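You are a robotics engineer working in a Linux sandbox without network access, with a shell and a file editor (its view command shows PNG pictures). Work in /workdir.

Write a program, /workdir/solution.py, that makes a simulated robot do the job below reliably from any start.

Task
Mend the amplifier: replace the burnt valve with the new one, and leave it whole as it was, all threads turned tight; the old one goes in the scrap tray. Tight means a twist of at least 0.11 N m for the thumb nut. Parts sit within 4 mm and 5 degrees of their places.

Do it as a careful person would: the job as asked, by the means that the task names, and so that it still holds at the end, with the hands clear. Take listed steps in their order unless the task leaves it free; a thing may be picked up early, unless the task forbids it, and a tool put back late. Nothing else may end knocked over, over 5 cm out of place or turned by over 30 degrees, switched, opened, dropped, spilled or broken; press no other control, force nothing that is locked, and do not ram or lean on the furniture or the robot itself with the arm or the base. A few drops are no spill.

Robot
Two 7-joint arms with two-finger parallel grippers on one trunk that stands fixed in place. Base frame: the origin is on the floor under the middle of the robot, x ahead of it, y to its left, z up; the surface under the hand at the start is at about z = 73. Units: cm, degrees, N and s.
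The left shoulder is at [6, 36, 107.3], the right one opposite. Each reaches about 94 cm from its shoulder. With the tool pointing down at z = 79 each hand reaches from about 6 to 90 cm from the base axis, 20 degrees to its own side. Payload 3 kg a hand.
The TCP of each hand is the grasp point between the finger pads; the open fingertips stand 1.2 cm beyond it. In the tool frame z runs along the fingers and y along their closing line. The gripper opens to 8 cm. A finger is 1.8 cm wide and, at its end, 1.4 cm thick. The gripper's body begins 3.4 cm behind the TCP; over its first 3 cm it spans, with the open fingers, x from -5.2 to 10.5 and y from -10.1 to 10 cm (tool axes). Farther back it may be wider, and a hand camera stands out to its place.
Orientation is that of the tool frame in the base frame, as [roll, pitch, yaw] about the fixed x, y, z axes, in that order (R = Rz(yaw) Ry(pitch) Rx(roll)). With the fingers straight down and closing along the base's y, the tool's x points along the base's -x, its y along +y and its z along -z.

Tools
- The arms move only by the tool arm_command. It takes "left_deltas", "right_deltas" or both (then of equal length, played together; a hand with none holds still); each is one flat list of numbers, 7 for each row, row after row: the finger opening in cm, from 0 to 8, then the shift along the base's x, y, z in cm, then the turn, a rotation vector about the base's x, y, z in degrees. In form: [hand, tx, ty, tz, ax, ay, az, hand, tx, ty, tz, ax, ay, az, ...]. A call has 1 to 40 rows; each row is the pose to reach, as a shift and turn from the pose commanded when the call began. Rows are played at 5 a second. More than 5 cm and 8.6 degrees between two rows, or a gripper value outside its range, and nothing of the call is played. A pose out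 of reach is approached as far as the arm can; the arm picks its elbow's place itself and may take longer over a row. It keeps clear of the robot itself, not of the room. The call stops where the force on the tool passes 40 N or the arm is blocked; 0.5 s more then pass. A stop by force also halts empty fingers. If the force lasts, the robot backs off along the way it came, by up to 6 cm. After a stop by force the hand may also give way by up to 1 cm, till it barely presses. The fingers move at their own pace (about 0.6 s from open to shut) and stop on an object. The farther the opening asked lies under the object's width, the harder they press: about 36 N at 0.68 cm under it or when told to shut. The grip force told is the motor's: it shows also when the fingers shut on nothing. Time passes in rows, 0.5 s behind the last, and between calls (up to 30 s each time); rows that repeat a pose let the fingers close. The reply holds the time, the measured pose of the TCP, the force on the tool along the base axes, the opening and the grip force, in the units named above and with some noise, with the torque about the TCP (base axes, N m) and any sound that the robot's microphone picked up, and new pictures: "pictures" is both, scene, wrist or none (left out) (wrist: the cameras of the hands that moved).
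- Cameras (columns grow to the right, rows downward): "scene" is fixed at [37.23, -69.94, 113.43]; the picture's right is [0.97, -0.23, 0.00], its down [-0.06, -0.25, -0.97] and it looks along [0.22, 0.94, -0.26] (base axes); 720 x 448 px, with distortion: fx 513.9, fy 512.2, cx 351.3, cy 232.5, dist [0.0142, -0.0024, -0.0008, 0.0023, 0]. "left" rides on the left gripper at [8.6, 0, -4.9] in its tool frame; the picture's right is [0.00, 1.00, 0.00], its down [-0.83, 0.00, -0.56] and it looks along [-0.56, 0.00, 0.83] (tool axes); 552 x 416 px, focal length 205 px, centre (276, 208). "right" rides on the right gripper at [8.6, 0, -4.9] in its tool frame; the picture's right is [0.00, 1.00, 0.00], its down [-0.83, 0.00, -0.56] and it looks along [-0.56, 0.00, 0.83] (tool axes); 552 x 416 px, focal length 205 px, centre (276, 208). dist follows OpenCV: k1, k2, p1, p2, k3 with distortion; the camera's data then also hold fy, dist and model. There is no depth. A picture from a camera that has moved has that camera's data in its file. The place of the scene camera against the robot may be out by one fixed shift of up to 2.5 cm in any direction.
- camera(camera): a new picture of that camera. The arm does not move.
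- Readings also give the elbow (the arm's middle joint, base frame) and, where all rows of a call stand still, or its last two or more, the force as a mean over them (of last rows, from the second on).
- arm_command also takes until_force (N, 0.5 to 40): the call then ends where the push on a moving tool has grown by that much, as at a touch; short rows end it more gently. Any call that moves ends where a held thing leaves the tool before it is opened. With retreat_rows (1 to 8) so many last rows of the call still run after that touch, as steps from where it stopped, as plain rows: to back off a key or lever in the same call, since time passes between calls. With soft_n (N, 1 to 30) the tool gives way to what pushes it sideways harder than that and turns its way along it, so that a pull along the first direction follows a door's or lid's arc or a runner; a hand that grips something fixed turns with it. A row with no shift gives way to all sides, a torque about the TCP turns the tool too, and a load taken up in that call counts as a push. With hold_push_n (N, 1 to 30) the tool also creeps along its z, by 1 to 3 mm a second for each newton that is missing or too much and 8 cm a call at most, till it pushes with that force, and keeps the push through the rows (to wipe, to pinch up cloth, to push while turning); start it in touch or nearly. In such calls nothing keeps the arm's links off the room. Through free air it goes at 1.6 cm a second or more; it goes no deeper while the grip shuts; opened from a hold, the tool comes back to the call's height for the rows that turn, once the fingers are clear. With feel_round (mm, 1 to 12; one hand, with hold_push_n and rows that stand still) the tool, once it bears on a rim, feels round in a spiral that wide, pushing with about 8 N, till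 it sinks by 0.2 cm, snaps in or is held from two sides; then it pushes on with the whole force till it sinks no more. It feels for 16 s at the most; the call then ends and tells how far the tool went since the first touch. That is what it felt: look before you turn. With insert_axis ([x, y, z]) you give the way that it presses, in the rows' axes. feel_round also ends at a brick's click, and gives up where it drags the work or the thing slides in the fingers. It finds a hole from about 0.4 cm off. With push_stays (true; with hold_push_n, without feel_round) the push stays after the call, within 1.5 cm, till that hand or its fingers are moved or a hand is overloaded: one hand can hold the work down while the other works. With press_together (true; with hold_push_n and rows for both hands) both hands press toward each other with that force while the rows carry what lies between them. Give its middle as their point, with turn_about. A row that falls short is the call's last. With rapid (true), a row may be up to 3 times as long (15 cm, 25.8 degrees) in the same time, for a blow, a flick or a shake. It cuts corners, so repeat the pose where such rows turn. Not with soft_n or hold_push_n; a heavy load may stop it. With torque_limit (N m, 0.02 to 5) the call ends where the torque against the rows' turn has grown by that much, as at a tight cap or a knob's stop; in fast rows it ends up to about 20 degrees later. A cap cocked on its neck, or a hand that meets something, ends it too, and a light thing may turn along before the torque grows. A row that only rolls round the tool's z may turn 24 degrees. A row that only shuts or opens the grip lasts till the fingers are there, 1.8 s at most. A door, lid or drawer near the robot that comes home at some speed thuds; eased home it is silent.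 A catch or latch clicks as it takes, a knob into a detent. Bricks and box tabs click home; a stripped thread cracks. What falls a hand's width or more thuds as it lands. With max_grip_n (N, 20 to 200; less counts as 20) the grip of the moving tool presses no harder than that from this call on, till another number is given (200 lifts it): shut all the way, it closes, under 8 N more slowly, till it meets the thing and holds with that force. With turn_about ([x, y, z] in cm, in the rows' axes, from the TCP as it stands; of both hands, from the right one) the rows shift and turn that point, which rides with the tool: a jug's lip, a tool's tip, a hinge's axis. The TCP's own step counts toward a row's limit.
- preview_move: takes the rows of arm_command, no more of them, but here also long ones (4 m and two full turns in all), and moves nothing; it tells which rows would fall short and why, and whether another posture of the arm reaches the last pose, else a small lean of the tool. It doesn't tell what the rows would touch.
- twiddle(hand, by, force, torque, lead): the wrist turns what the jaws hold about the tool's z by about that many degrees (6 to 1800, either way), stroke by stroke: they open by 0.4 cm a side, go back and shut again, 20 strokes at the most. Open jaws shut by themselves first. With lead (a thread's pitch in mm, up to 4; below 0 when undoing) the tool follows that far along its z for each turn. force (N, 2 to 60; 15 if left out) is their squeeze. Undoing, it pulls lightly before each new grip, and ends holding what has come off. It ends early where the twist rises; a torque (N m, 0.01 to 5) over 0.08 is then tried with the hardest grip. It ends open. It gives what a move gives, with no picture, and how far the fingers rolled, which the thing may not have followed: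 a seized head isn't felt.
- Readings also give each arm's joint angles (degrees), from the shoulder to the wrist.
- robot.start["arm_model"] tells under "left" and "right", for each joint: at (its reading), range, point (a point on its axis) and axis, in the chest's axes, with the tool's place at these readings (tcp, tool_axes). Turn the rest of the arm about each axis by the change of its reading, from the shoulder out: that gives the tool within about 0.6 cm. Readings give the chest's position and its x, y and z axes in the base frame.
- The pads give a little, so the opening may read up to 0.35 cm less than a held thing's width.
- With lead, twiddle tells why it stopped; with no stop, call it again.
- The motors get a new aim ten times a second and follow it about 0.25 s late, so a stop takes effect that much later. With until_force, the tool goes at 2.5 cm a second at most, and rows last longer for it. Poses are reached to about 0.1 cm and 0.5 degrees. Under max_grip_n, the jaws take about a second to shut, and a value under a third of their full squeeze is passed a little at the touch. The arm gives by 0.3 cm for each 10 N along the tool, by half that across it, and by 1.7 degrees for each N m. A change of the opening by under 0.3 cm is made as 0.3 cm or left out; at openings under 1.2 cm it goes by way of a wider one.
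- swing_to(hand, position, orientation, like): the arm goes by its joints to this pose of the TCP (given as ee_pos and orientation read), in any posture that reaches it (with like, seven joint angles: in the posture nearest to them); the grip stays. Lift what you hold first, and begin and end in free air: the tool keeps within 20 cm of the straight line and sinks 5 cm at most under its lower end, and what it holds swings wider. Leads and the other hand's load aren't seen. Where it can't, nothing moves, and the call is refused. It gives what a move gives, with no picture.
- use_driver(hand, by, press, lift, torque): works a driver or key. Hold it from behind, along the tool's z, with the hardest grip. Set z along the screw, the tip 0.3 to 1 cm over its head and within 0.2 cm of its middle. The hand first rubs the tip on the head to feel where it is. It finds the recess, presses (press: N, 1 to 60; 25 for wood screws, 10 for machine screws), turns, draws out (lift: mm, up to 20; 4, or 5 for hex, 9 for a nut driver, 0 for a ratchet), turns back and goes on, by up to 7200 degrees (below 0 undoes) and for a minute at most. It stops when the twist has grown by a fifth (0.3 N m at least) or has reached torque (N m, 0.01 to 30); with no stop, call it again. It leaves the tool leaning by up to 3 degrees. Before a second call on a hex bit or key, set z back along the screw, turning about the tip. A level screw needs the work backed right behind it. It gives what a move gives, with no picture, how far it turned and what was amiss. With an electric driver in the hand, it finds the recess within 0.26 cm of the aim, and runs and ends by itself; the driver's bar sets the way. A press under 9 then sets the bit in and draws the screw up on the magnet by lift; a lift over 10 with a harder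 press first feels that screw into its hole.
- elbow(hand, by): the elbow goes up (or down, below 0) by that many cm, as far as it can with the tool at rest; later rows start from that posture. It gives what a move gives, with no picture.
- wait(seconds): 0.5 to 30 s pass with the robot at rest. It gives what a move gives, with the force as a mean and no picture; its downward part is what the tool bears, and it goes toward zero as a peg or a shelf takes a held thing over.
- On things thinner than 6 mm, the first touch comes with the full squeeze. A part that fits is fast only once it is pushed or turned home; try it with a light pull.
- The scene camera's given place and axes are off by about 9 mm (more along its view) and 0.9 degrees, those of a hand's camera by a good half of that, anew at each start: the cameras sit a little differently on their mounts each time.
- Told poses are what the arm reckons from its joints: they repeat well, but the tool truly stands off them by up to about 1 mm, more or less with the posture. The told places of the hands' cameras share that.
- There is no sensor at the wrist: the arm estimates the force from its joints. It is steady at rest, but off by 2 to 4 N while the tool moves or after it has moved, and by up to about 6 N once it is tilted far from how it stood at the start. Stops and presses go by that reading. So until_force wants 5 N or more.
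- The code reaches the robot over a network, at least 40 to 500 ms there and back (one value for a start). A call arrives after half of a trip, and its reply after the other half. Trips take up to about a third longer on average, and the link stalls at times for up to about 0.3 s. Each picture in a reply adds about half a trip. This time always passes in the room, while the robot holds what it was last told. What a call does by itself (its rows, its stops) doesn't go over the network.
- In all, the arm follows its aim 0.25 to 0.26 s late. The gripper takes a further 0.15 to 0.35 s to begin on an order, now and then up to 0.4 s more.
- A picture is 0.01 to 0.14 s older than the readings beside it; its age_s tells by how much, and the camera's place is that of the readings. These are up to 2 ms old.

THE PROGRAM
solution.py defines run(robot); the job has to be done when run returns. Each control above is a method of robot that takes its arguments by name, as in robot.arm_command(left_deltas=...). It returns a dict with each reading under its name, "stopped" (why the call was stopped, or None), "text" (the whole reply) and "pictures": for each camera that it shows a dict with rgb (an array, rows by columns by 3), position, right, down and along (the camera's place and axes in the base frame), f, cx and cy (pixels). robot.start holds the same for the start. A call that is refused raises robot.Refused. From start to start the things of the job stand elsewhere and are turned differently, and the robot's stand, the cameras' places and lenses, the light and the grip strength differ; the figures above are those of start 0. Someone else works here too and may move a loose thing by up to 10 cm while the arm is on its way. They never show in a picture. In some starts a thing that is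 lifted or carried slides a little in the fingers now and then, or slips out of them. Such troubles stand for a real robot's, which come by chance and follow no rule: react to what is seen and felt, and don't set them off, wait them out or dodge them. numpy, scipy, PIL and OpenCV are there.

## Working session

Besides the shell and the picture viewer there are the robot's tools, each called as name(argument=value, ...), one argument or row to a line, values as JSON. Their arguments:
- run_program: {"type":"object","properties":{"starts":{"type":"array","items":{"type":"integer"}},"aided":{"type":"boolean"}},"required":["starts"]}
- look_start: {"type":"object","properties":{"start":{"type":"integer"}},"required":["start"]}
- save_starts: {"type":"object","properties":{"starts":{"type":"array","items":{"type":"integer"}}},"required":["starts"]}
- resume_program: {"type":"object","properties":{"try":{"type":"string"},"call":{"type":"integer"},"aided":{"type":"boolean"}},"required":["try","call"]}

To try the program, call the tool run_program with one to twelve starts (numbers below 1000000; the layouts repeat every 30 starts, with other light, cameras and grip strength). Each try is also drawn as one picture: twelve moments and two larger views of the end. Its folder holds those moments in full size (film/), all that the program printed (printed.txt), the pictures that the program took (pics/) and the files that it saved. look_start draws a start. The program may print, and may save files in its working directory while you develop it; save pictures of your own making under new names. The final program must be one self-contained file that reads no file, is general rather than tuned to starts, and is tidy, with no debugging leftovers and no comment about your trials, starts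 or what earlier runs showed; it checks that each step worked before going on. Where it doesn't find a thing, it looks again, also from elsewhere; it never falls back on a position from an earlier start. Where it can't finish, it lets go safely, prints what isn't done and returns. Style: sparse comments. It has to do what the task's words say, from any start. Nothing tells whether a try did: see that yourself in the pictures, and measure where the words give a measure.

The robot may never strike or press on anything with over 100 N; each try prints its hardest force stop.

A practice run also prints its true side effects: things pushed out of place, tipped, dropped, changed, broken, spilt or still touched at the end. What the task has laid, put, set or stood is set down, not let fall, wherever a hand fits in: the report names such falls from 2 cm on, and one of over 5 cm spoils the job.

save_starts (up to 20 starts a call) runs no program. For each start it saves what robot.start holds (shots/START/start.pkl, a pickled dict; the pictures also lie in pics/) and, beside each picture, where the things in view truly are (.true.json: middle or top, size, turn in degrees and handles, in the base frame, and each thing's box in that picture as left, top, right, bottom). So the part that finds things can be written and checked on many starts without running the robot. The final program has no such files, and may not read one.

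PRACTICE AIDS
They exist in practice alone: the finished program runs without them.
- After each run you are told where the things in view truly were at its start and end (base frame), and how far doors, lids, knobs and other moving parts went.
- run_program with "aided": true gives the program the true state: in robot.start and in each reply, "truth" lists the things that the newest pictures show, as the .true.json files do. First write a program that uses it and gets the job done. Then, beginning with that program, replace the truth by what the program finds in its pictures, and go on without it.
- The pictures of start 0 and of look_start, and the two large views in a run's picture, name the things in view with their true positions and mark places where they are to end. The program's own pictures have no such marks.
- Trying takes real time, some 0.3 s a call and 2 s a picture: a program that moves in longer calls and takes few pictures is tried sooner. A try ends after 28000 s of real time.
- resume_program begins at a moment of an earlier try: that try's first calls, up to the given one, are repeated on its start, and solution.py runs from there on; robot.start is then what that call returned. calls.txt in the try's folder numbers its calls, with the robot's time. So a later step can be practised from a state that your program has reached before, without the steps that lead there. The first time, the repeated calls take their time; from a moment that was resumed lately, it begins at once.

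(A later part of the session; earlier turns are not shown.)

```bash
cd /workdir && sed -n 1,345p src/job.py
```

```text
# The job

TRIES, BACK = 9, 19
LOOKOUTS = ((-14, -10), (-14, 14), (4, -24), (4, 24), (-10, -42), (-10, 44), (16, -10), (16, 12), (-28, -16), (-28, 16),
            (14, -36), (14, 38))
FALL_LOOKOUTS = ((0, 14), (4, 42), (-16, 20), (-12, -12), (8, -18))
MEETING = np.array([45, 0, 102.0])
BASE_GRIP, SIDEWAYS = MEETING - 4.4 * UP, spin(X, 90) @ upright(90)
PROBES = np.vstack([np.zeros(3), circle(0.25, 0, n=4), circle(0.5, 0, n=8)])


class Job:
    def __init__(self, robot):
        self.robot = robot
        self.left, self.right = Arm(robot, "left"), Arm(robot, "right")
        self.nuts = [Part("thumb nut", ANY_NUT, NUT_BODY, self.left if y > 0 else self.right, (x, y, 0, PLATE),
                          (-13.8 + x, 2.55 * y), sure=0.85) for x, y, _ in sorted(STUDS, key=lambda stud: -stud[1])]
        self.cage = Part("valve cage", CAGE, CAGE_BODY, self.left, (0, 0, -90, 79.2), (-1, 29),
                         (-90, -45, 0, 45), sure=0.55, lookout=106)
        self.damper = Part("valve damper", DAMPER, DAMPER_BODY, self.left, (0, -1.7, -90, 86.5), (-14, 32),
                           (0, -90), sure=0.7)
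        self.burnt = Part("burnt valve", BURNT, VALVE_BODY, self.right, parking=(-17, -14))
        self.valve = Part("new valve", VALVE, VALVE_BODY, self.right, parking=(-17, -14))
        self.tray = Part("scrap tray", TRAY, None, self.right, parking=(6, -20))
        self.socket, self.decoys = None, []

    def steps(self):
        return [("find the amplifier with the left hand", self.calibrate, self.left),
                ("find the amplifier with the right hand", self.calibrate, self.right),
                *[("take a thumb nut off", self.take_off, nut) for nut in self.nuts[::-1]],
                ("take the cage off", self.take_off, self.cage),
                ("take the damper off", self.take_off, self.damper),
                ("put the burnt valve in the scrap tray", self.scrap, self.burnt),
                ("plug the new valve in", self.plug_in, self.valve),
                ("put the damper back", self.put_back, self.damper),
                ("put the cage back", self.put_back, self.cage),
                *[("turn a thumb nut tight", self.screw_on, nut) for nut in self.nuts]]

    def attempt(self, step, *what):
        for tried in range(TRIES):
            try:
                if tried:
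                    self.settle()
                if self.cage.astray and step != self.finish:
                    self.stand_cage()
                step(*what)
                return True
            except (Setback, self.robot.Refused) as trouble:
                print(f"Setback: {trouble}")
        return False

    def settle(self):
        """Let things come to rest, and get both hands empty and clear."""
        reply = self.robot.wait(seconds=3)
        for arm in (self.left, self.right):
            arm.read(reply, anew=True)
            if not arm.load:
                arm.release(min(8.0, max(arm.opening, arm.gap + 1.0)))
                arm.rise()
        for arm in (self.right, self.left):
            if arm.load:
                self.put_aside(arm)

    def finish(self):
        self.settle()
        self.left.rest()
        self.right.rest()

    def other(self, arm):
        return self.right if arm is self.left else self.left

    def use(self, arm):
        self.other(arm).rest()
        if arm.contorted() and not arm.load:
            arm.rest()
        return arm

    # Finding things

    def rough_amp(self, arm):
        for y in (9, -8, 26):
            self.use(arm).travel(np.array([52, y, 110.0]), upright(0), 8.0)
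            place, alike = search(arm.look(), WHOLE_AMP, [62, 5, 0], 35, 0.8, np.arange(-24, 25, 4.0))
            if alike > 0.65:
                return place
        raise Setback("the amplifier is not to be seen")

    def calibrate(self, arm):
        """Work out the amplifier's place and the camera's mounting from the nuts, seen from several sides."""
        amp = self.rough_amp(arm)
        middle = amp.at(0, 6 * arm.sign, 98)
        poses = [(amp.at(-14, y * arm.sign, 106), upright(0)) for y in (26, 10)]
        sights = []
        for pos, rot in poses + [(middle, arm.facing(middle, roll)) for roll in (95, 20, -55, -130)]:
            self.use(arm).travel(pos, rot, 8.0)
            view = arm.look()
            sights += [(view, stud, pixel) for stud in STUDS
                       if (pixel := nut_pixel(view, amp.at(*stud[:2], 90.2))) is not None]

        def misses(n):
            out = [0.6 * (n[:6] - arm.mount), [5 * (n[9] - 90.2)]]
            for view, stud, pixel in sights:
                view.remount(n[:6])
                out.append(view.project(Place(n[6:8], n[8]).at(*stud[:2], n[9])) - pixel)
            return np.concatenate(out)

        solved = least_squares(misses, [*arm.mount, *amp.xy, amp.yaw, 90.2], loss="soft_l1", f_scale=0.4)
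        if len(sights) < 9 or np.median(np.abs(solved.fun[7:])) > 0.5:
            raise Setback("the thumb nuts were not seen well enough")
        arm.mount, arm.amp = solved.x[:6], Place(solved.x[6:8], solved.x[8])

    def check_amp(self, arm):
        """Look whether the amplifier has moved, and follow it; gives the view."""
        amp = arm.amp
        self.use(arm).travel(amp.at(0, 0, 97), upright(amp.yaw), 8.0)
        view = arm.look()
        marks = stud_marks(self.nuts, self.cage.fitted)
        place, alike = search(view, marks, amp.at(), 1.0, 0.15, amp.yaw + np.arange(-3, 3.1))
        if alike < 0.45:
            rough, _ = search(view, CAGED_AMP if self.cage.fitted else OPEN_AMP, amp.at(), 13, 0.6,
                              amp.yaw + np.arange(-45, 46, 3.0))
            place, alike = search(view, marks, rough.at(), 2.0, 0.15, rough.yaw + np.arange(-6, 6.1))
        if alike < 0.35:
            raise Setback("the amplifier's studs are not to be seen")
        if differ(amp.pose(), place.pose(), 0.3, 1.5):
            for each in (self.left, self.right):
                each.amp = Place.of(place.pose() @ inv(amp.pose()) @ each.amp.pose())
            return self.check_amp(arm)
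        return view

    def blocks(self, arm, part):
        """The tall things that the hand has to clear while it handles a part."""
        amp = arm.amp
        blocks = [Block(amp, (-5.7, 10.8), (-12.6, 12.6), CHASSIS), Block(amp, (-7.5, -5), (-12.6, 12.6), 77.6),
                  Block(amp, (-4, 4), (-10, 10), PLATE), Block(amp, (4, 10), (-9.5, 9.5), 87)]
        blocks += [Block(Place(amp.at(*nut.seat[:2])), (-half, half), (-half, half), 90.2)
                   for nut in self.nuts for half in [1.0 if nut.fitted else 0.3]]
        if self.cage.fitted:
            blocks.append(Block(amp, (-0.6, 0.6), (-4.5, 4.5), 91.9))
        elif part is not self.cage and self.cage.berth:
            blocks.append(Block(self.cage.berth, (-10, 10), (-4, 4), 85.7))
        return blocks

    def surroundings(self, arm, views, part, seen):
        """The blocks and all that the views show on the bench besides the part; what stands at its back may be tall."""
        but = carry(seen.pose, part.body) if seen else None
        return self.blocks(arm, part) + [Clutter(views, but),
                                         TallClutter(views, but, lambda cells: arm.amp.local(cells)[:, 0] > BACK)]

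    def spot(self, arm, view, part, centre, radius):
        """The best sighting of a part on any of the surfaces it may rest on, or None."""
        others = [arm.amp.at(*nut.seat[:2], 89.8) if nut.fitted else nut.near for nut in self.nuts if nut is not part]
        studs = carry(arm.amp.pose(), around(STUDS, grid([0], [0], range(80, 91))))

        def on(floor):
            def allowed(centres):
                x, y, _ = arm.amp.local(centres).T
                on_plate, on_amp = (abs(x) < 4) & (abs(y) < 10), (abs(x - 2.55) < 8.3) & (abs(y) < 12.6)
                ok = {BENCH: ~on_amp, CHASSIS: on_amp & ~(on_plate & self.cage.fitted)}.get(floor, on_plate)
                if part not in self.nuts:
                    return ok & (x < BACK + 2)
                ok &= (x < BACK) | (view.shows("bench", centres[:, None] + circle(2, 0, n=8)).mean(1) > 0.45)
                return (ok & ~view.in_line(centres, others + self.decoys, 1.6)
                        & ~view.in_line(centres, studs if floor < PLATE else (), 0.8))
            return allowed

        floors = [BENCH] + [CHASSIS] * (part in self.nuts) + ([part.seat[3]] if part.seat else [])
        sightings = (part.spot(view, centre, radius, floor, on(floor)) for floor in floors)
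        return max(filter(None, sightings), key=SHARE, default=None)

    def arm_for(self, part, place):
        arms = [part.arm] + [self.other(part.arm)] * (part is not self.tray)
        return self.use(min(arms, key=lambda arm: max(arm.strain(place, arm.facing(place, -30)), 0.35)))

    def close_in(self, part, place):
        """Look at a place and follow a sighting till it lies below; gives the arm, its views and the sighting."""
        for _ in range(3):
            arm = self.arm_for(part, place)
            arm.hover(place, part.lookout)
            view = arm.look()
            seen = self.spot(arm, view, part, place, 2.5)
            if not seen or seen.share < part.sure:
                seen = max(filter(None, (seen, self.spot(arm, view, part, place, 24))), key=SHARE, default=None)
            if not seen:
                break
            if apart(seen.pos, place) < 6:
                return arm, [view], seen
            place = seen.pos
        return None

    def find(self, part):
        """Look round till a part is seen for sure, or else take the best of the doubtful sightings."""
        amp, doubtful = part.arm.amp, []
        first = amp.at(*part.seat[:2]) if part.fitted else amp.at(*part.parking) if part.near is None else part.near
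        for place in [first] + sorted((amp.at(*xy) for xy in LOOKOUTS), key=lambda place: apart(place, first)):
            found = self.close_in(part, place)
            if found and found[2].share >= part.sure:
                break
            doubtful += [found[2]] if found else []
        else:
            found = doubtful and self.close_in(part, max(doubtful, key=SHARE).pos)
        if not found:
            self.decoys, part.astray = [], True
            raise Setback(f"the {part.name} is not to be found")
        part.near, part.yaw = found[2].pos, found[2].place.yaw
        if part in self.nuts and norm(part.near - amp.at(*part.seat[:2], 89.9)) < 0.8:
            part.fitted = True
            raise Setback("a thumb nut is on its stud after all")
        return found

    def find_fallen_cage(self):
        """Look from three sides at one place after another, and then at the cage itself."""
        cage, amp = self.cage, self.cage.arm.amp
        places = [amp.at() if cage.near is None else cage.near, *(amp.at(*xy) for xy in FALL_LOOKOUTS)]
        for _ in range(len(places) + 2):
            place = places.pop(0)
            arm, views = self.arm_for(cage, place), []
            for roll in (-120, 80, -20):
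                arm.hover(place, cage.lookout, arm.facing(place, roll))
                views.append(arm.look())
            seen = cage_anyhow(views, place, 24, cage.yaw)
            if seen.share > 0.7 and apart(seen.pos, place) < 10:
                cage.near, cage.yaw = seen.pos, seen.place.yaw
                return arm, views, seen
            places = [seen.pos, *places] if seen.share > 0.6 else [*places, place]
        raise Setback("the valve cage is not to be found")

    # Picking up and laying down

    def inspect(self, arm, views, rough, obstacles):
        """Look at a nut from two more sides to tell which way up it rests."""
        def above(grasp):
            return frame(8 * UP) @ rough.hand_pose(grasp)

        self.decoys.append(rough.pos)
        sides = arm.ranked(NUT.grasps, above, obstacles)
        second = next(side for side in sides if differ(side.pose, sides[0].pose, 3, 55))
        for side in (second, sides[0]):
            pose = above(side)
            while clearance(obstacles, carry(pose, hand(side.opening))) < 0.2:
                pose = frame(UP) @ pose
            arm.travel(*split(pose), side.opening)
            views.append(arm.look())
        seen = resting_nut(views, triangulate(views, rough))
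        if seen.share < 0.5:
            raise Setback("what looked like a thumb nut is not one, or has moved")
        self.decoys.pop()
        return seen

    def plan_grasp(self, part, arm, views, seen):
        """The best grasp that there is room and reach for, and the sighting that it belongs to."""
        obstacles = []
        if seen.floor == BENCH or part in self.nuts:
            tray = TRAY.spot(views[-1], seen.pos, 14)
            obstacles = self.surroundings(arm, views, part, seen) + (tray_walls(tray.place) if tray else [])
        if part in self.nuts:
            seen = self.inspect(arm, views, seen, obstacles)
        low = carry(seen.pose, part.body)[:, 2].max() < 81.8
        worth_trying = 0 if low and len(part.tried) > 1 else 12
        for grasp in arm.ranked(seen.look.grasps, seen.hand_pose, obstacles, part.tried)[:worth_trying]:
            pose = seen.hand_pose(grasp)
            if clearance(obstacles, carry(pose, hand(grasp.opening))) > -0.3 and arm.reaches(*split(pose)):
                part.tried.append(pose)
                return seen, grasp
        if low:
            part.tried = []
            self.drag_clear(part, arm, seen, obstacles)
        raise Setback(f"the {part.name} lay where no hand could grasp it")

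    def drag_clear(self, part, arm, seen, obstacles):
        """Press on a part with shut fingers and draw it to where it can be grasped."""
        body = carry(seen.pose, part.body)
        top = level((body.min(0) + body.max(0)) / 2, body[:, 2].max() + 1.2)

        def crowding(points, shift):
            swept = around(np.outer(np.linspace(0.2, 1, 5), shift), points)
            return 40 * sum((0.5 - obstacle.distance(swept)).clip(0).mean() for obstacle in obstacles)

        def toil(shift):
            efforts = (arm.effort(grasp, frame(shift) @ seen.hand_pose(grasp), obstacles) for grasp in seen.look.grasps)
            return min(efforts) + 0.02 * norm(shift) + crowding(body * [1, 1, 0] + BENCH * UP, shift)

        shift = min((shift for far in (4, 8, 12) for shift in circle(far, 0, n=12) if (top + shift)[0] > 39), key=toil)
        rot = min(map(upright, range(0, 360, 15)),
                  key=lambda rot: 10 * crowding(carry(frame(top, rot), hand(0)), shift) + arm.strain(top, rot))
        self.use(arm).travel(top + 2 * UP, rot, 0.1)
        if arm.touch(top[2] - 0.6) is not None:
            arm.play(arm.path(arm.aim + shift, rot, 0.4), hold_push_n=7)
            part.near = seen.pos + shift

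    def pick(self, part, found, aside=False):
        """Take a part that has been found; tells whether its own arm now holds it the way it is fitted."""
        arm = found[0]
        seen, grasp = self.plan_grasp(part, *found)
        load, ready = Load(part, seen.look, grasp), arm is part.arm and grasp.handy and not aside
        berth = (seen.place if seen.floor == BENCH else part.berth) if ready else self.free_place(arm, load, seen)
        pos, rot = split(seen.hand_pose(grasp))
        back = 3.5 * way_out(rot)
        self.use(arm).travel(pos + back + 3.5 * UP, rot, grasp.opening)
        if closer := seen.again(arm.look()):
            pos, rot = split(closer.hand_pose(grasp))
            arm.go(pos + back, rot, 2.0)
        if not closer or not closer.again(arm.look()):
            raise Setback(f"the {part.name} is no longer where it was seen")
        arm.trim()
        arm.reach(pos - level(pos + back, arm.aim[2]))
        arm.grip(load)
        part.fitted, part.berth, part.tried = False, berth, []
        arm.go(arm.aim + 2.5 * UP, step=0.7)
        return ready

    def fetch(self, part):
        """Get a part into its own arm's fingers the way it is fitted, laying it out anew where that is needed."""
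        for _ in range(TRIES):
            found = self.find(part)
            if self.pick(part, found):
                return found[0]
            self.put_aside(found[0])
        raise Setback(f"the {part.name} could not be laid out for a good grasp")

    def convey(self, arm, pos, rot):
        """Carry the load to a pose, no higher than the things on the way demand."""
        self.use(arm)
        rows = [(None, arm.aim, arm.aim_rot)] + arm.path(pos, rot, 2.0)
        swept = np.vstack([carry(frame(level(at, 0), turn), arm.body()) for _, at, turn in rows])
        blocks = self.blocks(arm, arm.load.part) + [
            Block(arm.amp, (-200, 200), (-200, 200), 76.3 if apart(pos, arm.aim) < 30 else 82),
            Block(arm.amp, (BACK + 3, 200), (-200, 200), 95)]
        over = max(pos[2], arm.aim[2], *(block.top + 0.8 - swept[near, 2].min() for block in blocks
                                         if (near := block.distance(swept * [1, 1, 0]) < 1.0).any()))
        for goal, turn in ((level(arm.aim, over), arm.aim_rot), (level(pos, over), rot), (pos, rot)):
            if differ(frame(goal, turn), frame(arm.aim, arm.aim_rot), 0.05, 0.2):
                arm.go(goal, turn)

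    def via_side(self, arm, rot):
        """Take a nut up or down beside the amplifier, where it would fall far from the bench's edges."""
        self.convey(arm, arm.amp.at(1, 22.5 * arm.sign, 78.8), rot)

    def check_hold(self, arm):
        """Look whether the load has slid in the fingers, and follow it; tells whether it has."""
        load = arm.load
        seen = load.look.held(arm.look(), arm.pose @ load.pose)
        slid = seen is not None and differ(seen, arm.pose @ load.pose, *load.look.slack)
```

```bash
cd /workdir && sed -n 346,700p src/job.py
```

```text
        if slid:
            load.pose = inv(arm.pose) @ seen
        return slid

    def free_place(self, arm, load, seen=None):
        """The bare stretch of bench nearest to a part's parking place where the hand can lay it."""
        part = load.part
        for xy in (part.parking, *LOOKOUTS[:4]):
            wish = arm.amp.at(*xy, BENCH)
            self.use(arm).hover(wish, part.lookout)
            obstacles = self.surroundings(arm, [arm.look()], part, seen)
            span = np.arange(-15, 15.1, 1.5)
            options = [(0.05 * apart(centre, wish) + 0.02 * k, Place(centre, yaw))
                       for centre in wish + grid(span, span, [0]) for k, yaw in enumerate(part.yaws)
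                       if centre[0] > 39 and apart(centre, part.arm.shoulder) < 72]
            best = None
            for cost, place in sorted(options, key=lambda option: option[0]):
                if best and cost > best[0]:
                    break
                pose = load.laid_at(place)
                pos, rot = load.hand_for(pose)
                cost += arm.strain(pos, rot) + part.arm.strain(place.at(), upright(place.yaw))
                footprint = carry(pose, part.body) * [1, 1, 0] + BENCH * UP
                if (cost < (best or [1.8])[0] and clearance(obstacles, footprint) > 2.8
                        and clearance(obstacles, carry(frame(pos, rot), HAND)) > 0.6 and arm.reaches(pos, rot)):
                    best = cost, place
            if best:
                return best[1]
        raise Setback(f"there is no room to lay the {part.name} down")

    def put_aside(self, arm):
        part = arm.load.part
        if arm is self.left and arm.load.look is STANDING_VALVE:
            arm = self.pass_to_right()
        load = arm.load
        part.berth = berth = part.berth or self.free_place(arm, load)
        pos, rot = load.hand_for(load.laid_at(berth))
        if part in self.nuts and arm.aim[2] > PLATE:
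            self.via_side(arm, arm.aim_rot)
        self.convey(arm, pos + 4.5 * UP, rot)
        touched = arm.touch(pos[2] - 0.8, step=0.3)
        if touched is not None and touched > pos[2] + 1.2:
            part.berth = Place(berth.xy + [-2, 3], berth.yaw) if part is self.cage else None
            raise Setback(f"the {part.name} met something on its way down")
        arm.release(load.grasp.opening)
        part.near, part.yaw = berth.at(z=BENCH + 1), berth.yaw
        arm.go(arm.aim + 4 * way_out(rot), step=1.2)

    def stand_cage(self):
        """Find the cage after a mishap and, if it has tumbled, stand it on the bench."""
        cage = self.cage
        found = arm, _, seen = self.find_fallen_cage()
        cage.fitted = seen.floor != BENCH
        if seen.look is not CAGE:
            self.pick(cage, found, aside=True)
            arm.go(level(arm.aim, max(arm.aim[2], 88)), step=1.0)
            self.check_hold(arm)
            self.put_aside(arm)
        elif not cage.fitted:
            cage.berth = seen.place
        cage.astray = False

    # Stripping and rebuilding

    def take_off(self, part):
        arm = part.arm
        if part.fitted and part in self.nuts:
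            part.berth = self.free_place(arm, Load(part, NUT))
            self.unscrew(part)
        else:
            if part.fitted:
                self.check_amp(arm)
            found = arm, _, seen = self.find(part)
            if seen.floor == BENCH and seen.share >= part.sure:
                part.fitted = False
                return
            self.pick(part, found, aside=True)
        self.put_aside(arm)

    def unscrew(self, nut):
        arm, load = nut.arm, Load(nut, NUT)
        self.check_amp(arm)
        axis = arm.amp.at(*nut.seat[:2])
        arm.travel(level(axis, ABOVE), arm.stroke_start(1, axis), 2.8)
        if not NUT.spot(arm.look(), axis, 0.7, PLATE):
            nut.fitted, nut.near = False, axis
            raise Setback("a thumb nut is not on its stud")
        arm.go(level(axis, 92), step=1.5)
        arm.trim()
        arm.reach_down(90.3)
        arm.strokes(11, 1, axis)
        arm.release(2.8)
        arm.go(arm.aim, upright(nut.berth.yaw))
        arm.grip(load)
        if arm.touch(arm.aim[2] + 1.5, 8.0, 0.3) is not None:
            arm.release(2.8)
            raise Setback("a thumb nut is still on its thread")
        nut.fitted = False

    def put_back(self, part):
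        """Lower the damper or the cage on to its seat, probing round where it stands on something."""
        view = self.check_amp(part.arm)
        if part.fitted and part.at_home(self.find(part)[2]):
            return
        if part is self.cage and not part.fitted and not self.damper.at_home(self.damper.home().again(view)):
            self.put_back(self.damper)
        arm, home = self.fetch(part), part.home()
        pos, rot = arm.load.hand_for(home.pose)
        self.convey(arm, level(pos, 91 + pos[2] - home.floor), rot)
        self.check_hold(arm)
        pos, rot = arm.load.hand_for(home.pose)
        arm.go(level(pos, arm.aim[2]), rot)
        arm.trim()
        for offset in PROBES:
            arm.go(level(pos + offset, arm.aim[2]))
            touched = arm.touch(pos[2] - 0.7, step=0.4)
            if touched is None or touched < pos[2] + 0.3:
                break
            arm.go(level(arm.aim, touched + 0.7))
        if touched is None or touched > pos[2] + 0.3:
            raise Setback(f"the {part.name} did not find its seat")
        arm.release(arm.load.grasp.opening)
        part.fitted, part.yaw = True, home.place.yaw
        arm.go(arm.aim + 7 * UP, step=1.5)
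        if not part.at_home(home.again(arm.look())):
            part.astray = True
            raise Setback(f"the {part.name} does not sit in its place")

    def screw_on(self, nut):
        arm = nut.arm
        self.check_amp(arm)
        axis = arm.amp.at(*nut.seat[:2])
        if nut.fitted:
            arm.travel(level(axis, 92), arm.stroke_start(-1, axis), 2.8)
            arm.reach_down(90.72)
        else:
            self.set_on_stud(self.fetch(nut), axis)
        arm.strokes(10, -1, axis)
        tight = any(arm.firm_stroke(axis) for _ in range(3))
        nut.fitted = arm.gap > 1.6
        arm.release(2.8)
        if not nut.fitted:
            raise Setback("a thumb nut is not on its stud")
        arm.go(level(axis, 92.4), step=1.5)
        arm.release(0.0)
        if all((arm.touch(91.3, step=0.2) or 0) > 91.7 for _ in range(2)):
            self.take_off(nut)
            raise Setback("a thumb nut has not run down its stud")
        arm.rise()
        if not tight:
            raise Setback("a thumb nut does not feel tight")

    def set_on_stud(self, arm, axis):
        nut = arm.load.part
        rot = arm.aim_rot if arm.strain(axis, arm.aim_rot) < 0.3 else arm.facing(axis, -30)
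        if arm.aim[2] < PLATE:
            self.via_side(arm, rot)
        self.convey(arm, level(axis, 92.3), rot)
        if self.check_hold(arm):
            raise Setback("a thumb nut has slid in the fingers")
        arm.trim()
        touched = arm.touch(90.45, step=0.15)
        if touched is not None and touched > 91.05:
            arm.play([(arm.opening, arm.aim, arm.aim_rot)] * 3, hold_push_n=8, feel_round=5)
            touched = arm.pos[2]
        if touched is None or touched > 91.05:
            raise Setback("a thumb nut did not find its stud")
        arm.release(2.8)
        nut.fitted, nut.near = True, level(axis, PLATE + 1)
        arm.go(level(axis, 90.72))
        arm.go(arm.aim, arm.stroke_start(-1, axis))

    # The valves

    def pass_to_right(self):
        """Hand a valve from the left hand, which holds it from above, to the right, which takes its base."""
        top, side = self.left, self.right
        part = top.load.part
        self.use(top).travel(MEETING, upright(0))
        side.opening = 5.0
        side.go(BASE_GRIP - 12 * Y, SIDEWAYS)
        try:
            side.go(BASE_GRIP - 5 * Y, step=2.0)
            if side.move(BASE_GRIP, step=0.5, until_force=8):
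                raise Setback(f"the right hand met the {part.name} too early")
            side.grip(Load(part, part.look))
            top.peel_off()
            top.go(MEETING + 7 * UP, step=1.5)
            top.rest()
        finally:
            self.part_hands()
        return side

    def pass_to_left(self):
        top, side = self.left, self.right
        side.travel(BASE_GRIP - 12 * Y, upright(90))
        side.go(BASE_GRIP - 6 * Y, SIDEWAYS)
        side.go(BASE_GRIP)
        try:
            top.travel(MEETING + 7 * UP, upright(0), 4.6)
            top.go(MEETING + 3.8 * UP)
            top.reach_down(MEETING[2])
            top.grip(Load(side.load.part, STANDING_VALVE))
            side.release(4.6)
        finally:
            if not top.load:
                top.go(MEETING + 7 * UP, step=1.5)
                top.rest()
            self.part_hands()
        side.rest()

    def part_hands(self):
        self.right.go(BASE_GRIP - 9 * Y, step=1.5)
        self.right.go(BASE_GRIP - 28 * Y, upright(90))

    def socket_taken(self):
        """Look whether a valve stands in the burnt one's socket, which is first told by that valve's milky cap."""
        view, amp = self.check_amp(self.left), self.left.amp
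        if self.socket is None:
            caps = {y: view.sample(view.rgb.mean(2), view.project(amp.at(0, y, 87.5) + VALVE_CAP)) for y in SOCKETS}
            milky = [y for y, cap in caps.items() if np.ptp(np.percentile(cap, (10, 90))) < 0.3 * np.median(cap)]
            if len(milky) != 1:
                raise Setback("the burnt valve cannot be told from the sound one")
            self.socket = milky[0]
        return view.shows("black", amp.at(0, self.socket) + VALVE_FOOT).mean() > 0.55

    def unplug(self, burnt):
        arm = self.left
        arm.travel(arm.amp.at(0, self.socket, 90), upright(arm.amp.yaw - 90), 4.4)
        arm.trim()
        arm.reach_down(85.55)
        arm.grip(Load(burnt, STANDING_VALVE))
        if arm.move(level(arm.aim, 88), step=0.3):
            arm.release(4.4)
            raise Setback("the burnt valve does not come out")
        arm.rise()

    def scrap(self, burnt):
        if self.socket_taken():
            self.unplug(burnt)
            self.pass_to_right()
        elif self.scrapped():
            return
        else:
            self.fetch(burnt)
        arm, _, tray = self.find(self.tray)
        obstacles, opening = tray_walls(tray.place) + self.blocks(arm, burnt), arm.load.grasp.width + 0.8

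        def laid(way):
            flip, skew, roll, dx, dy, lift = way
            return tray.place.pose(75 + lift) @ frame([dx, dy, 0], spin(UP, flip + skew) @ spin(X, roll) @ LYING)

        def merit(way):
            pos, rot = arm.load.hand_for(laid(way))
            room = clearance(obstacles, carry(frame(pos, rot), hand(opening)))
            return min(room, 0.6) - np.abs(way) @ [0, 0.004, 0.008, 0.05, 0.02, 0.2] - arm.strain(pos, rot)

        ways = product((0, 180), (0, -10, 10), (0, -10, 10), (0, -1, 1), (0, -0.5, 0.5), (0, 0.6, 1.2))
        pose = laid(max(ways, key=merit))
        pos, rot = arm.load.hand_for(pose)
        arm.travel(pos + 4.5 * UP, rot)
        if not tray.again(arm.look().cut_off(carry(arm.pose @ arm.load.pose, burnt.body))):
            raise Setback("the scrap tray is no longer where it was seen")
        touched = arm.touch(pos[2] - 0.3, step=0.3)
        if touched is not None and touched > pos[2] + 1.0:
            raise Setback("the burnt valve met the tray's rim")
        arm.release(opening)
        burnt.near = pose[:3, 3]
        arm.go(pos + 5 * UP, step=1.2)
        if not self.scrapped():
            raise Setback("the burnt valve is not seen in the tray")

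    def scrapped(self):
        _, (view,), tray = self.find(self.tray)
        yaws = tray.place.yaw + np.add.outer((0, 180), np.arange(-40, 41, 10)).ravel()
        return search(view, BURNT.marks[:2], level(tray.pos, 75), 2, 0.5, yaws)[1] > 0.68

    def plug_in(self, valve):
        arm, taken = self.left, self.socket_taken()
        axis, rot = arm.amp.at(0, self.socket), upright(arm.amp.yaw - 90)
        if not taken:
            self.fetch(valve)
            self.pass_to_left()
            arm.travel(level(axis, 89), rot)
            arm.trim()
            self.find_socket(arm, axis)
            arm.release(4.4)
            valve.near = axis
            arm.go(level(axis, arm.aim[2]))
        else:
            arm.travel(level(axis, 90), rot, 4.4)
        arm.reach_down(85.7)
        arm.grip(Load(valve, STANDING_VALVE))
        self.press_home(arm, axis)

    def press_home(self, arm, axis):
        """Push the held valve down till it snaps in, let go, and feel where its top stands."""
        load, arm.load, arm.sounds = arm.load, None, ""
        for force in (25, 36):
            if "snap" not in arm.sounds:
                arm.move(level(arm.aim, 83.7), step=0.15, until_force=force)
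                arm.go(level(arm.aim, 85.6))
        arm.peel_off()
        arm.go(level(axis, 91), step=1.5)
        arm.release(0.0)
        if arm.gap > 2:
            arm.load = load
            raise Setback("the new valve came out again with the fingers")
        top = arm.touch(88.2, step=0.2)
        if top is not None and "snap" not in arm.sounds.rpartition("pop")[2]:
            arm.move(level(axis, 87), step=0.15, until_force=36)
        arm.go(level(axis, 91))
        if top is None or top > 89 and "snap" not in arm.sounds.rpartition("pop")[2]:
            raise Setback("the new valve has not snapped home")

    def find_socket(self, arm, axis):
        """Probe with the held valve till its spigot drops into the socket."""
        heights = []
        for offset in PROBES:
            arm.go(level(axis + offset, arm.aim[2]))
            heights.append(arm.touch(85.0))
            if heights[-1] is None:
                raise Setback("the new valve did not meet its socket")
            if heights[-1] < max(86.2, max(heights) - 0.6):
                return
            arm.go(level(arm.aim, heights[-1] + 1.4))
            if heights[-1] > heights[0] + 0.6:
                arm.go(level(axis, arm.aim[2]))
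                arm.touch(85.0)
                return
        raise Setback("the new valve did not find its socket")


def run(robot):
    job = Job(robot)
    steps = job.steps()
    while steps and job.attempt(*steps[0][1:]):
        del steps[0]
    clear = job.attempt(job.finish)
    undone = [name for name, *_ in steps] + ["get the hands empty and clear"] * (not clear)
    print("Not done: " + "; ".join(undone) if undone else "The amplifier is mended.")
```

```bash
cd /workdir && cat src/dev.py lg.py rs.py data.py ev.py b.sh sub.py inj.py
```

```text
# ---- development logging ----
import json, time, traceback, builtins, pickle, sys
LOG = open('log.txt', 'w'); META = open('meta.jsonl', 'w')
class D: t = 0.0; n = 0; truth = []; calls = 0; job = None; pv = 0; step = -1
def log(*a): builtins.print(f'{D.t:6.0f} c{D.calls}', *a, file=LOG, flush=True)
def print(*a): log('PRINT', *a); builtins.print(f'{D.t:.0f}', *a)
def r1(x, k=2): return np.round(np.array(x, float), k).tolist()
def tru(name, p):
    name = {'new valve': 'valve'}.get(name, name)
    T = [t for t in D.truth if t['name'] == name and 'centre' in t]
    return min(T, key=lambda t: norm(np.array(t['centre']) - p)) if T else None
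class Spy:
    def __init__(s, robot):
        s.r = robot; s.start = dict(robot.start); s.Refused = robot.Refused
        if 'STATES' in globals():
            P = dict(rgb=np.zeros((8, 8, 3), np.uint8), position=np.zeros(3), right=X, down=Y, along=UP); s.start['pictures'] = dict(left=P, right=P)
    def __getattr__(s, name):
        def call(**k):
            D.calls += 1
            try: r = getattr(s.r, name)(**k)
            except s.Refused as e: log('REFUSED', name, str(e)[:200]); raise
            D.t = r.get('time_s', D.t)
            side = k.get('hand') or ('left' if 'left_deltas' in k else 'right')
            heard = [l for l in r['text'].split('\n') if l.startswith('heard')]
            if heard: log('  ', heard)
            D.grip = r.get(side + '_gripper_force')
            if r.get('stopped'): log('   stop', side, r.get(side + '_ee_pos'), r['stopped'][r['stopped'].find(':') + 2:][:70].replace('the force on the tool changed by as much as was asked; the commanded p', 'touch'))
            if name == 'twiddle': log('   twiddle', r['text'][r['text'].find('fingers rolled'):].replace('\n', '; ')[:150], r[side + '_ee_pos'])
            if name == 'preview_move' and (D.pv < 2 or 'every row' not in r['text']): D.pv += 1; log('   preview', r['text'][:130].replace('\n', '; '), sorted(r) if D.pv == 1 else '')
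            if name in ('swing_to',): log('   ', name, k)
            if name == 'camera':
                D.n += 1; D.truth = r.get('truth', [])
                A = getattr(D.job, k['camera'], None)
                if A:
                    f = sys._getframe(1); tag = []
                    while f and len(tag) < 3:
                        if f.f_code.co_name not in ('look', 'w', 'call'): tag.append(f.f_code.co_name)
                        f = f.f_back
                    builtins.print(json.dumps(dict(n=D.n, call=D.calls, tag='<'.join(tag), side=A.side, pos=A.pos.tolist(), rot=A.rot.tolist(), gap=A.gap, q=A.joints, mount=A.mount.tolist(),
                        amp=A.amp and [*A.amp.xy, A.amp.yaw], load=A.load and A.load.part.name, lpose=A.load and A.load.pose.tolist(), fitted=[p.fitted for p in D.job.nuts + [D.job.cage]], truth=D.truth)), file=META, flush=True)
            return r
        return call
def wrap_fn(cls, name, after=None, before=None):
    old = getattr(cls, name)
    def w(self, *a, **k):
        try: before and before(self, *a, **k)
        except Exception as e: log('LOGBUG', name, repr(e))
        out = old(self, *a, **k)
        try: after and after(self, out, *a, **k)
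        except Exception as e: log('LOGBUG', name, repr(e))
        return out
    setattr(cls, name, w)
def lname(look): return next((k for k, v in globals().items() if v is look), '?')
def said(name, seen):
    if not seen: return 'none'
    t = tru(name, seen.pos)
    s = f'{lname(seen.look)} {r1(seen.pos)} yaw {seen.place.yaw:.1f} share {seen.share:.2f}'
    return s + (f" | err {r1(seen.pos[:2] - t['centre'][:2])} z {t['centre'][2]} yaw {t['yaw']} tilt {t['tilt']}" if t else '')
NAMES = dict(CAGE='valve cage', DAMPER='valve damper', TRAY='scrap tray', VALVE='valve', BURNT='burnt valve')
def parts(j): return j.nuts + [j.cage, j.damper, j.burnt, j.valve, j.tray]
def pl(p): return p and [*map(float, p.xy), p.yaw]
def state(j):
    S = dict(call=D.calls, t=D.t, step=D.step, socket=j.socket, arms=[[A.mount.tolist(), pl(A.amp), A.opening] for A in (j.left, j.right)],
             parts=[[p.fitted, None if p.near is None else list(map(float, p.near)), pl(p.berth), float(p.yaw), p.astray] for p in parts(j)])
    with open('state.jsonl', 'a') as f: f.write(json.dumps(S) + '\n')
def restore(j, S):
    P = lambda x: x and Place(x, x[2])
    j.socket = S['socket']; D.step = S['step'] - 1
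    for A, (m, a, o) in zip((j.left, j.right), S['arms']): A.mount, A.amp, A.opening = np.array(m), P(a), o
    for p, (f, n, b, y, *a) in zip(parts(j), S['parts']): p.fitted, p.near, p.berth, p.yaw, p.astray = f, n and np.array(n), P(b), y, a[0] if a else p is j.cage and 'ASTRAY' in globals()
    steps = j.steps()[S['step']:]; j.steps = lambda: steps
def at_step(j, step, *w):
    D.step += 1; log('STEP', D.step, *[getattr(x, 'name', getattr(x, 'side', '')) for x in w]); state(j)
wrap_fn(Job, 'attempt', before=at_step)
wrap_fn(Job, 'settle', after=lambda j, o: state(j))
wrap_fn(Job, 'calibrate', after=lambda j, o, A: log('  mount', r1(A.mount), 'amp', r1([*A.amp.xy, A.amp.yaw]), (tru('valve cage', 0) or {}).get('centre')))
wrap_fn(Job, 'find', after=lambda j, o, p: log(f'  #{D.n} find', o[0].side, said(p.name, o[2])))
wrap_fn(Job, 'find_fallen_cage', after=lambda j, o: log(f'  #{D.n} fallen', o[0].side, said('valve cage', o[2]), 'tilt', r1(o[2].pose[:3, 2])))
wrap_fn(Job, 'drag_clear', after=lambda j, o, p, A, *a: log('  dragged', p.name, r1(A.pos), r1(p.near)))
wrap_fn(Job, 'inspect', after=lambda j, o, *a: log(f'  #{D.n} inspect', [L is o.look for L in RESTING_NUTS].index(True), said('thumb nut', o)))
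wrap_fn(Job, 'free_place', after=lambda j, o, A, l, *a: log(f'  #{D.n} berth', r1(o.xy, 1), o.yaw))
wrap_fn(Sighting, 'again', after=lambda s, o, v: log(f'  #{D.n} again', said(NAMES.get(lname(s.look), 'thumb nut'), o)))
def after_hold(j, o, A):
    l = A.load
    if not l or not l.look.slack: return
    t = tru(l.part.name, A.pos)
    ang = lambda P: round(float(np.degrees(np.arctan2(P[0, 2], -P[2, 2]))), 1)
    log(f'  #{D.n} hold', 'SLID' if o else '', 'pose', r1(l.pose[:3, 3]), ang(l.pose), 'now', D.held is not None and (r1((inv(A.pose) @ D.held)[:3, 3]), ang(inv(A.pose) @ D.held)),
        *(['| true', r1(A.rot.T @ (t['centre'] - A.pos)), 'tilt', t['tilt']] if t else []))
wrap_fn(TumbledCage, 'held', after=lambda s, o, v, p: (setattr(D, 'held', o), log('  swing', r1(Rotation.from_matrix((inv(p) @ o)[:3, :3]).as_rotvec(degrees=True)), 'up', r1(o[:3, 2]), r1(cage_likeness(v, o[None, :3, 3], o[None, :3, :3])))))
wrap_fn(CageLook, 'held', after=lambda s, o, v, p: setattr(D, 'held', o))
wrap_fn(Look, 'held', after=lambda s, o, v, p: setattr(D, 'held', o))
wrap_fn(Job, 'check_hold', after=after_hold)
def after_move(A, o, *a, **k):
    if not o and differ(A.pose, frame(A.aim, A.aim_rot), 0.3, 1.2): log('   resid', A.side, r1(A.pos - A.aim), r1(Rotation.from_matrix(A.rot @ A.aim_rot.T).as_rotvec(degrees=True), 1), r1(A.aim, 0), 'q', A.joints)
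wrap_fn(Arm, 'move', after=after_move)
def after_go(A, o, *a, **k):
    c = A.contorted()
    if c != getattr(A, 'was', False): log('   POSTURE', A.side, c, r1(A.pos, 0), A.joints)
    A.was = c
wrap_fn(Arm, 'play', after=after_go)
wrap_fn(Arm, 'firm_stroke', after=lambda A, o, ax: log('  firm', o, 'after', round(wrap(heading(A.stroke_start(-1, ax)[:, 1]) - heading(A.rot[:, 1]) - 150) + 150), 'gap', A.gap, 'grip', D.grip))
wrap_fn(Arm, 'touch', after=lambda A, o, *a, **k: o is None and sys._getframe(2).f_code.co_name not in ('unscrew',) and log('   no touch', r1(A.pos)))
wrap_fn(Arm, 'release', before=lambda A, o: sys._getframe(2).f_code.co_name == 'grip' and log('  bad grip', A.gap))
wrap_fn(Arm, 'grip', after=lambda A, o, l: log('  grip', A.side, l.part.name, A.gap, D.grip, r1(A.pos), 'handy' if l.grasp.handy else (r1(l.grasp.pose[:3, 3], 1), 'z', r1(A.rot[:, 2]), 'turn', round(np.degrees(Rotation.from_matrix(l.grasp.turn).magnitude())))))
_search = search
def search(view, marks, *a, **k):
    out = _search(view, marks, *a, **k)
    f = sys._getframe(1).f_code.co_name
    if f in ('check_amp', 'rough_amp'): log(f'  #{D.n}', f, r1(out[0].xy - a[0][:2]), round(out[0].yaw, 1), 'alike', round(out[1], 2))
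    return out
_run = run
def run(robot):
    init = Job.__init__
    def new(self, r):
        D.job = self; init(self, r)
        if 'STATES' in globals():
            S = STATES[min(STATES, key=lambda t: abs(t - r.start['time_s']))]; D.calls = S['call']; D.t = r.start['time_s']; restore(self, S)
    Job.__init__ = new
    try: (globals().get('experiment') or _run)(Spy(robot))
    except Exception: log(traceback.format_exc()); builtins.print(traceback.format_exc()[-150:])
    log('END', 'cpu', round(time.process_time()))
_finish = Job.finish
def finish(self):
    if self.right.amp and D.truth: self.check_amp(self.right); log('  NUTS', [(t['yaw'], t['centre'][2]) for t in D.truth if t['name'] == 'thumb nut'])
    _finish(self)
Job.finish = finish
# python3 lg.py RUN -> notable lines of each start's log
import sys,glob,re
for d in sorted(glob.glob(f'runs/{sys.argv[1]}_start*'),key=lambda d:int(d.split('start')[1])):
    L=open(d+'/log.txt').read().splitlines(); print('==',d[5:])
    step=''
    for l in L:
        if 'STEP' in l: step=l.split('STEP')[1].split()[0]
        k=any(w in l for w in ('PRINT','SLID','REFUSED','Traceback','Error','crack','bad grip','LOGBUG','swing_to','END','thud')) and 'preview' not in l or ('inspect' in l and 'inspect 0' not in l) or ('stop' in l and 'touch' not in l and 'twist' not in l and 'sank' not in l and 'left the' not in l and 'preview' not in l)
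        if k: print(f'[{step}]',re.sub(r'\s+',' ',l)[:170])
# python3 rs.py RUN:CALL [RUN:CALL ...] [extra.py] -> builds dev solution resuming from the logged state(s); picked by sim time
import sys,json,os,re
out={}; extra=''
for a in sys.argv[1:]:
    if a.endswith('.py'): extra=open(a).read(); continue
    run,call=a.split(':')
    S=[s for s in map(json.loads,open(f'runs/{run}/state.jsonl')) if s['call']==int(call)][-1]
    t=S.get('t') or float([l for l in open(f'runs/{run}/log.txt') if f' c{call} STEP' in l][0].split()[0])
    out[t]=S
open('v/state.py','w').write('\nSTATES = '+repr(out)+'\n'+extra)
os.system('./b.sh dev v/state.py')
import json,glob,numpy as np,cv2,os
def load(run):
    metas=[json.loads(l) for l in open(f'{run}/meta.jsonl')]
    files=[f for f in sorted(glob.glob(f'{run}/pics/*.png'),key=lambda f:int(os.path.basename(f).split('_')[0])) if not os.path.basename(f).startswith('000') and 'scene' not in f]
    for m,f in zip(metas,files):
        assert m['side'] in f,(m,f)
        m['file']=f; m['run']=run
    return metas
def pic(m):
    P=json.load(open(m['file'].replace('.png','.json'))); P['rgb']=cv2.imread(m['file'])[...,::-1].copy(); return P
def show(run,ns,out='v/a.png',cols=3,scale=1.0):
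    from mont import mont
    M={m['n']:m for m in load(run)}
    mont([M[n]['file'] for n in ns],out,cols,scale,[f"{n} {M[n]['tag']}" for n in ns])
if __name__=='__main__':
    import sys
    show('runs/'+sys.argv[1],[int(x) for x in sys.argv[4:]],cols=int(sys.argv[2]),scale=float(sys.argv[3]))
import runpy,sys,time
from data import *
from mont import mont
G={}
exec(''.join(open(f'src/{f}.py').read() for f in ('core','room','see','things','arm','job')),G)
globals().update({k:v for k,v in G.items() if not k.startswith('__')})
def tr(m,name): return [t for t in m['truth'] if t['name']==name]
def view_of(m):
    P=pic(m); mt=np.array(m['mount']) if 'mount' in m else np.load(f"{m['run']}/mount_{m['side']}.npy")
    if norm(mt[:3])<4: mt=mt+np.r_[camera_axes(P)@(np.array(P['position'])-m['pos']),0,0,0]
    return View(P,np.array(m['pos']),mt)
def draw(view,parts,centre,w=60,size=280,col=(0,0,255)):
    u=view.project(np.array(centre,float)); s=size/w
    im=cv2.warpAffine(view.picture['rgb'][...,::-1],np.array([[s,0,size/2-s*u[0]],[0,s,size/2-s*u[1]]]),(size,size),flags=cv2.INTER_CUBIC)
    for p in parts:
        h=cv2.convexHull(np.float32((view.project(p)-u)*s+size/2)); cv2.polylines(im,[np.int32(h*16)],True,col,1,cv2.LINE_AA,4)
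    return im
#!/bin/sh
# ./b.sh -> final ; ./b.sh dev [extra.py] -> with logging
cd /workdir; cat src/core.py src/room.py src/see.py src/things.py src/arm.py src/job.py > solution.py
if [ "$1" = dev ]; then cat src/dev.py $2 >> solution.py; fi
python3 -m py_compile solution.py && wc -l solution.py
def sub(path, a, b, count=1):
    s=open('/workdir/src/'+path).read()
    assert a in s, (path, a)
    open('/workdir/src/'+path,'w').write(s.replace(a,b,count))

# ---- practice only: drop injection ----
class I: plan = {}; gone = 0.0; at = None; rng = np.random.default_rng(); last = None
def arm_drop(A, o, load):
    todo = I.plan.get(load.part.name)
    I.gone, I.at = 0.0, None
    if todo and todo[0][0](A):
        I.at = I.rng.uniform(*todo[0][1]); log('  ARMED', load.part.name, round(I.at, 1))
wrap_fn(Arm, 'grip', after=arm_drop)
_play = Arm.play
def play(A, poses, **k):
    if A.load and I.at is not None:
        p = A.aim
        for i, (_, q, _r) in enumerate(poses):
            I.gone += norm(q - p); p = q
            if I.gone > I.at:
                load, A.load, I.at = A.load, None, None; I.plan[load.part.name].pop(0)
                wide = load.grasp.width + 2.5
                rest = (poses[i:] + [poses[-1]] * 3)[:3]
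                _play(A, poses[:i] + [(wide, q, r) for _, q, r in rest])
                load.part.near, load.part.astray, I.last = A.pos, True, load.part
                log('  DROPPED', load.part.name, r1(A.pos, 1), 'local', r1(A.amp.local(A.pos), 1))
                raise Setback(f"the {load.part.name} slipped out of the fingers")
    return _play(A, poses, **k)
Arm.play = play
```

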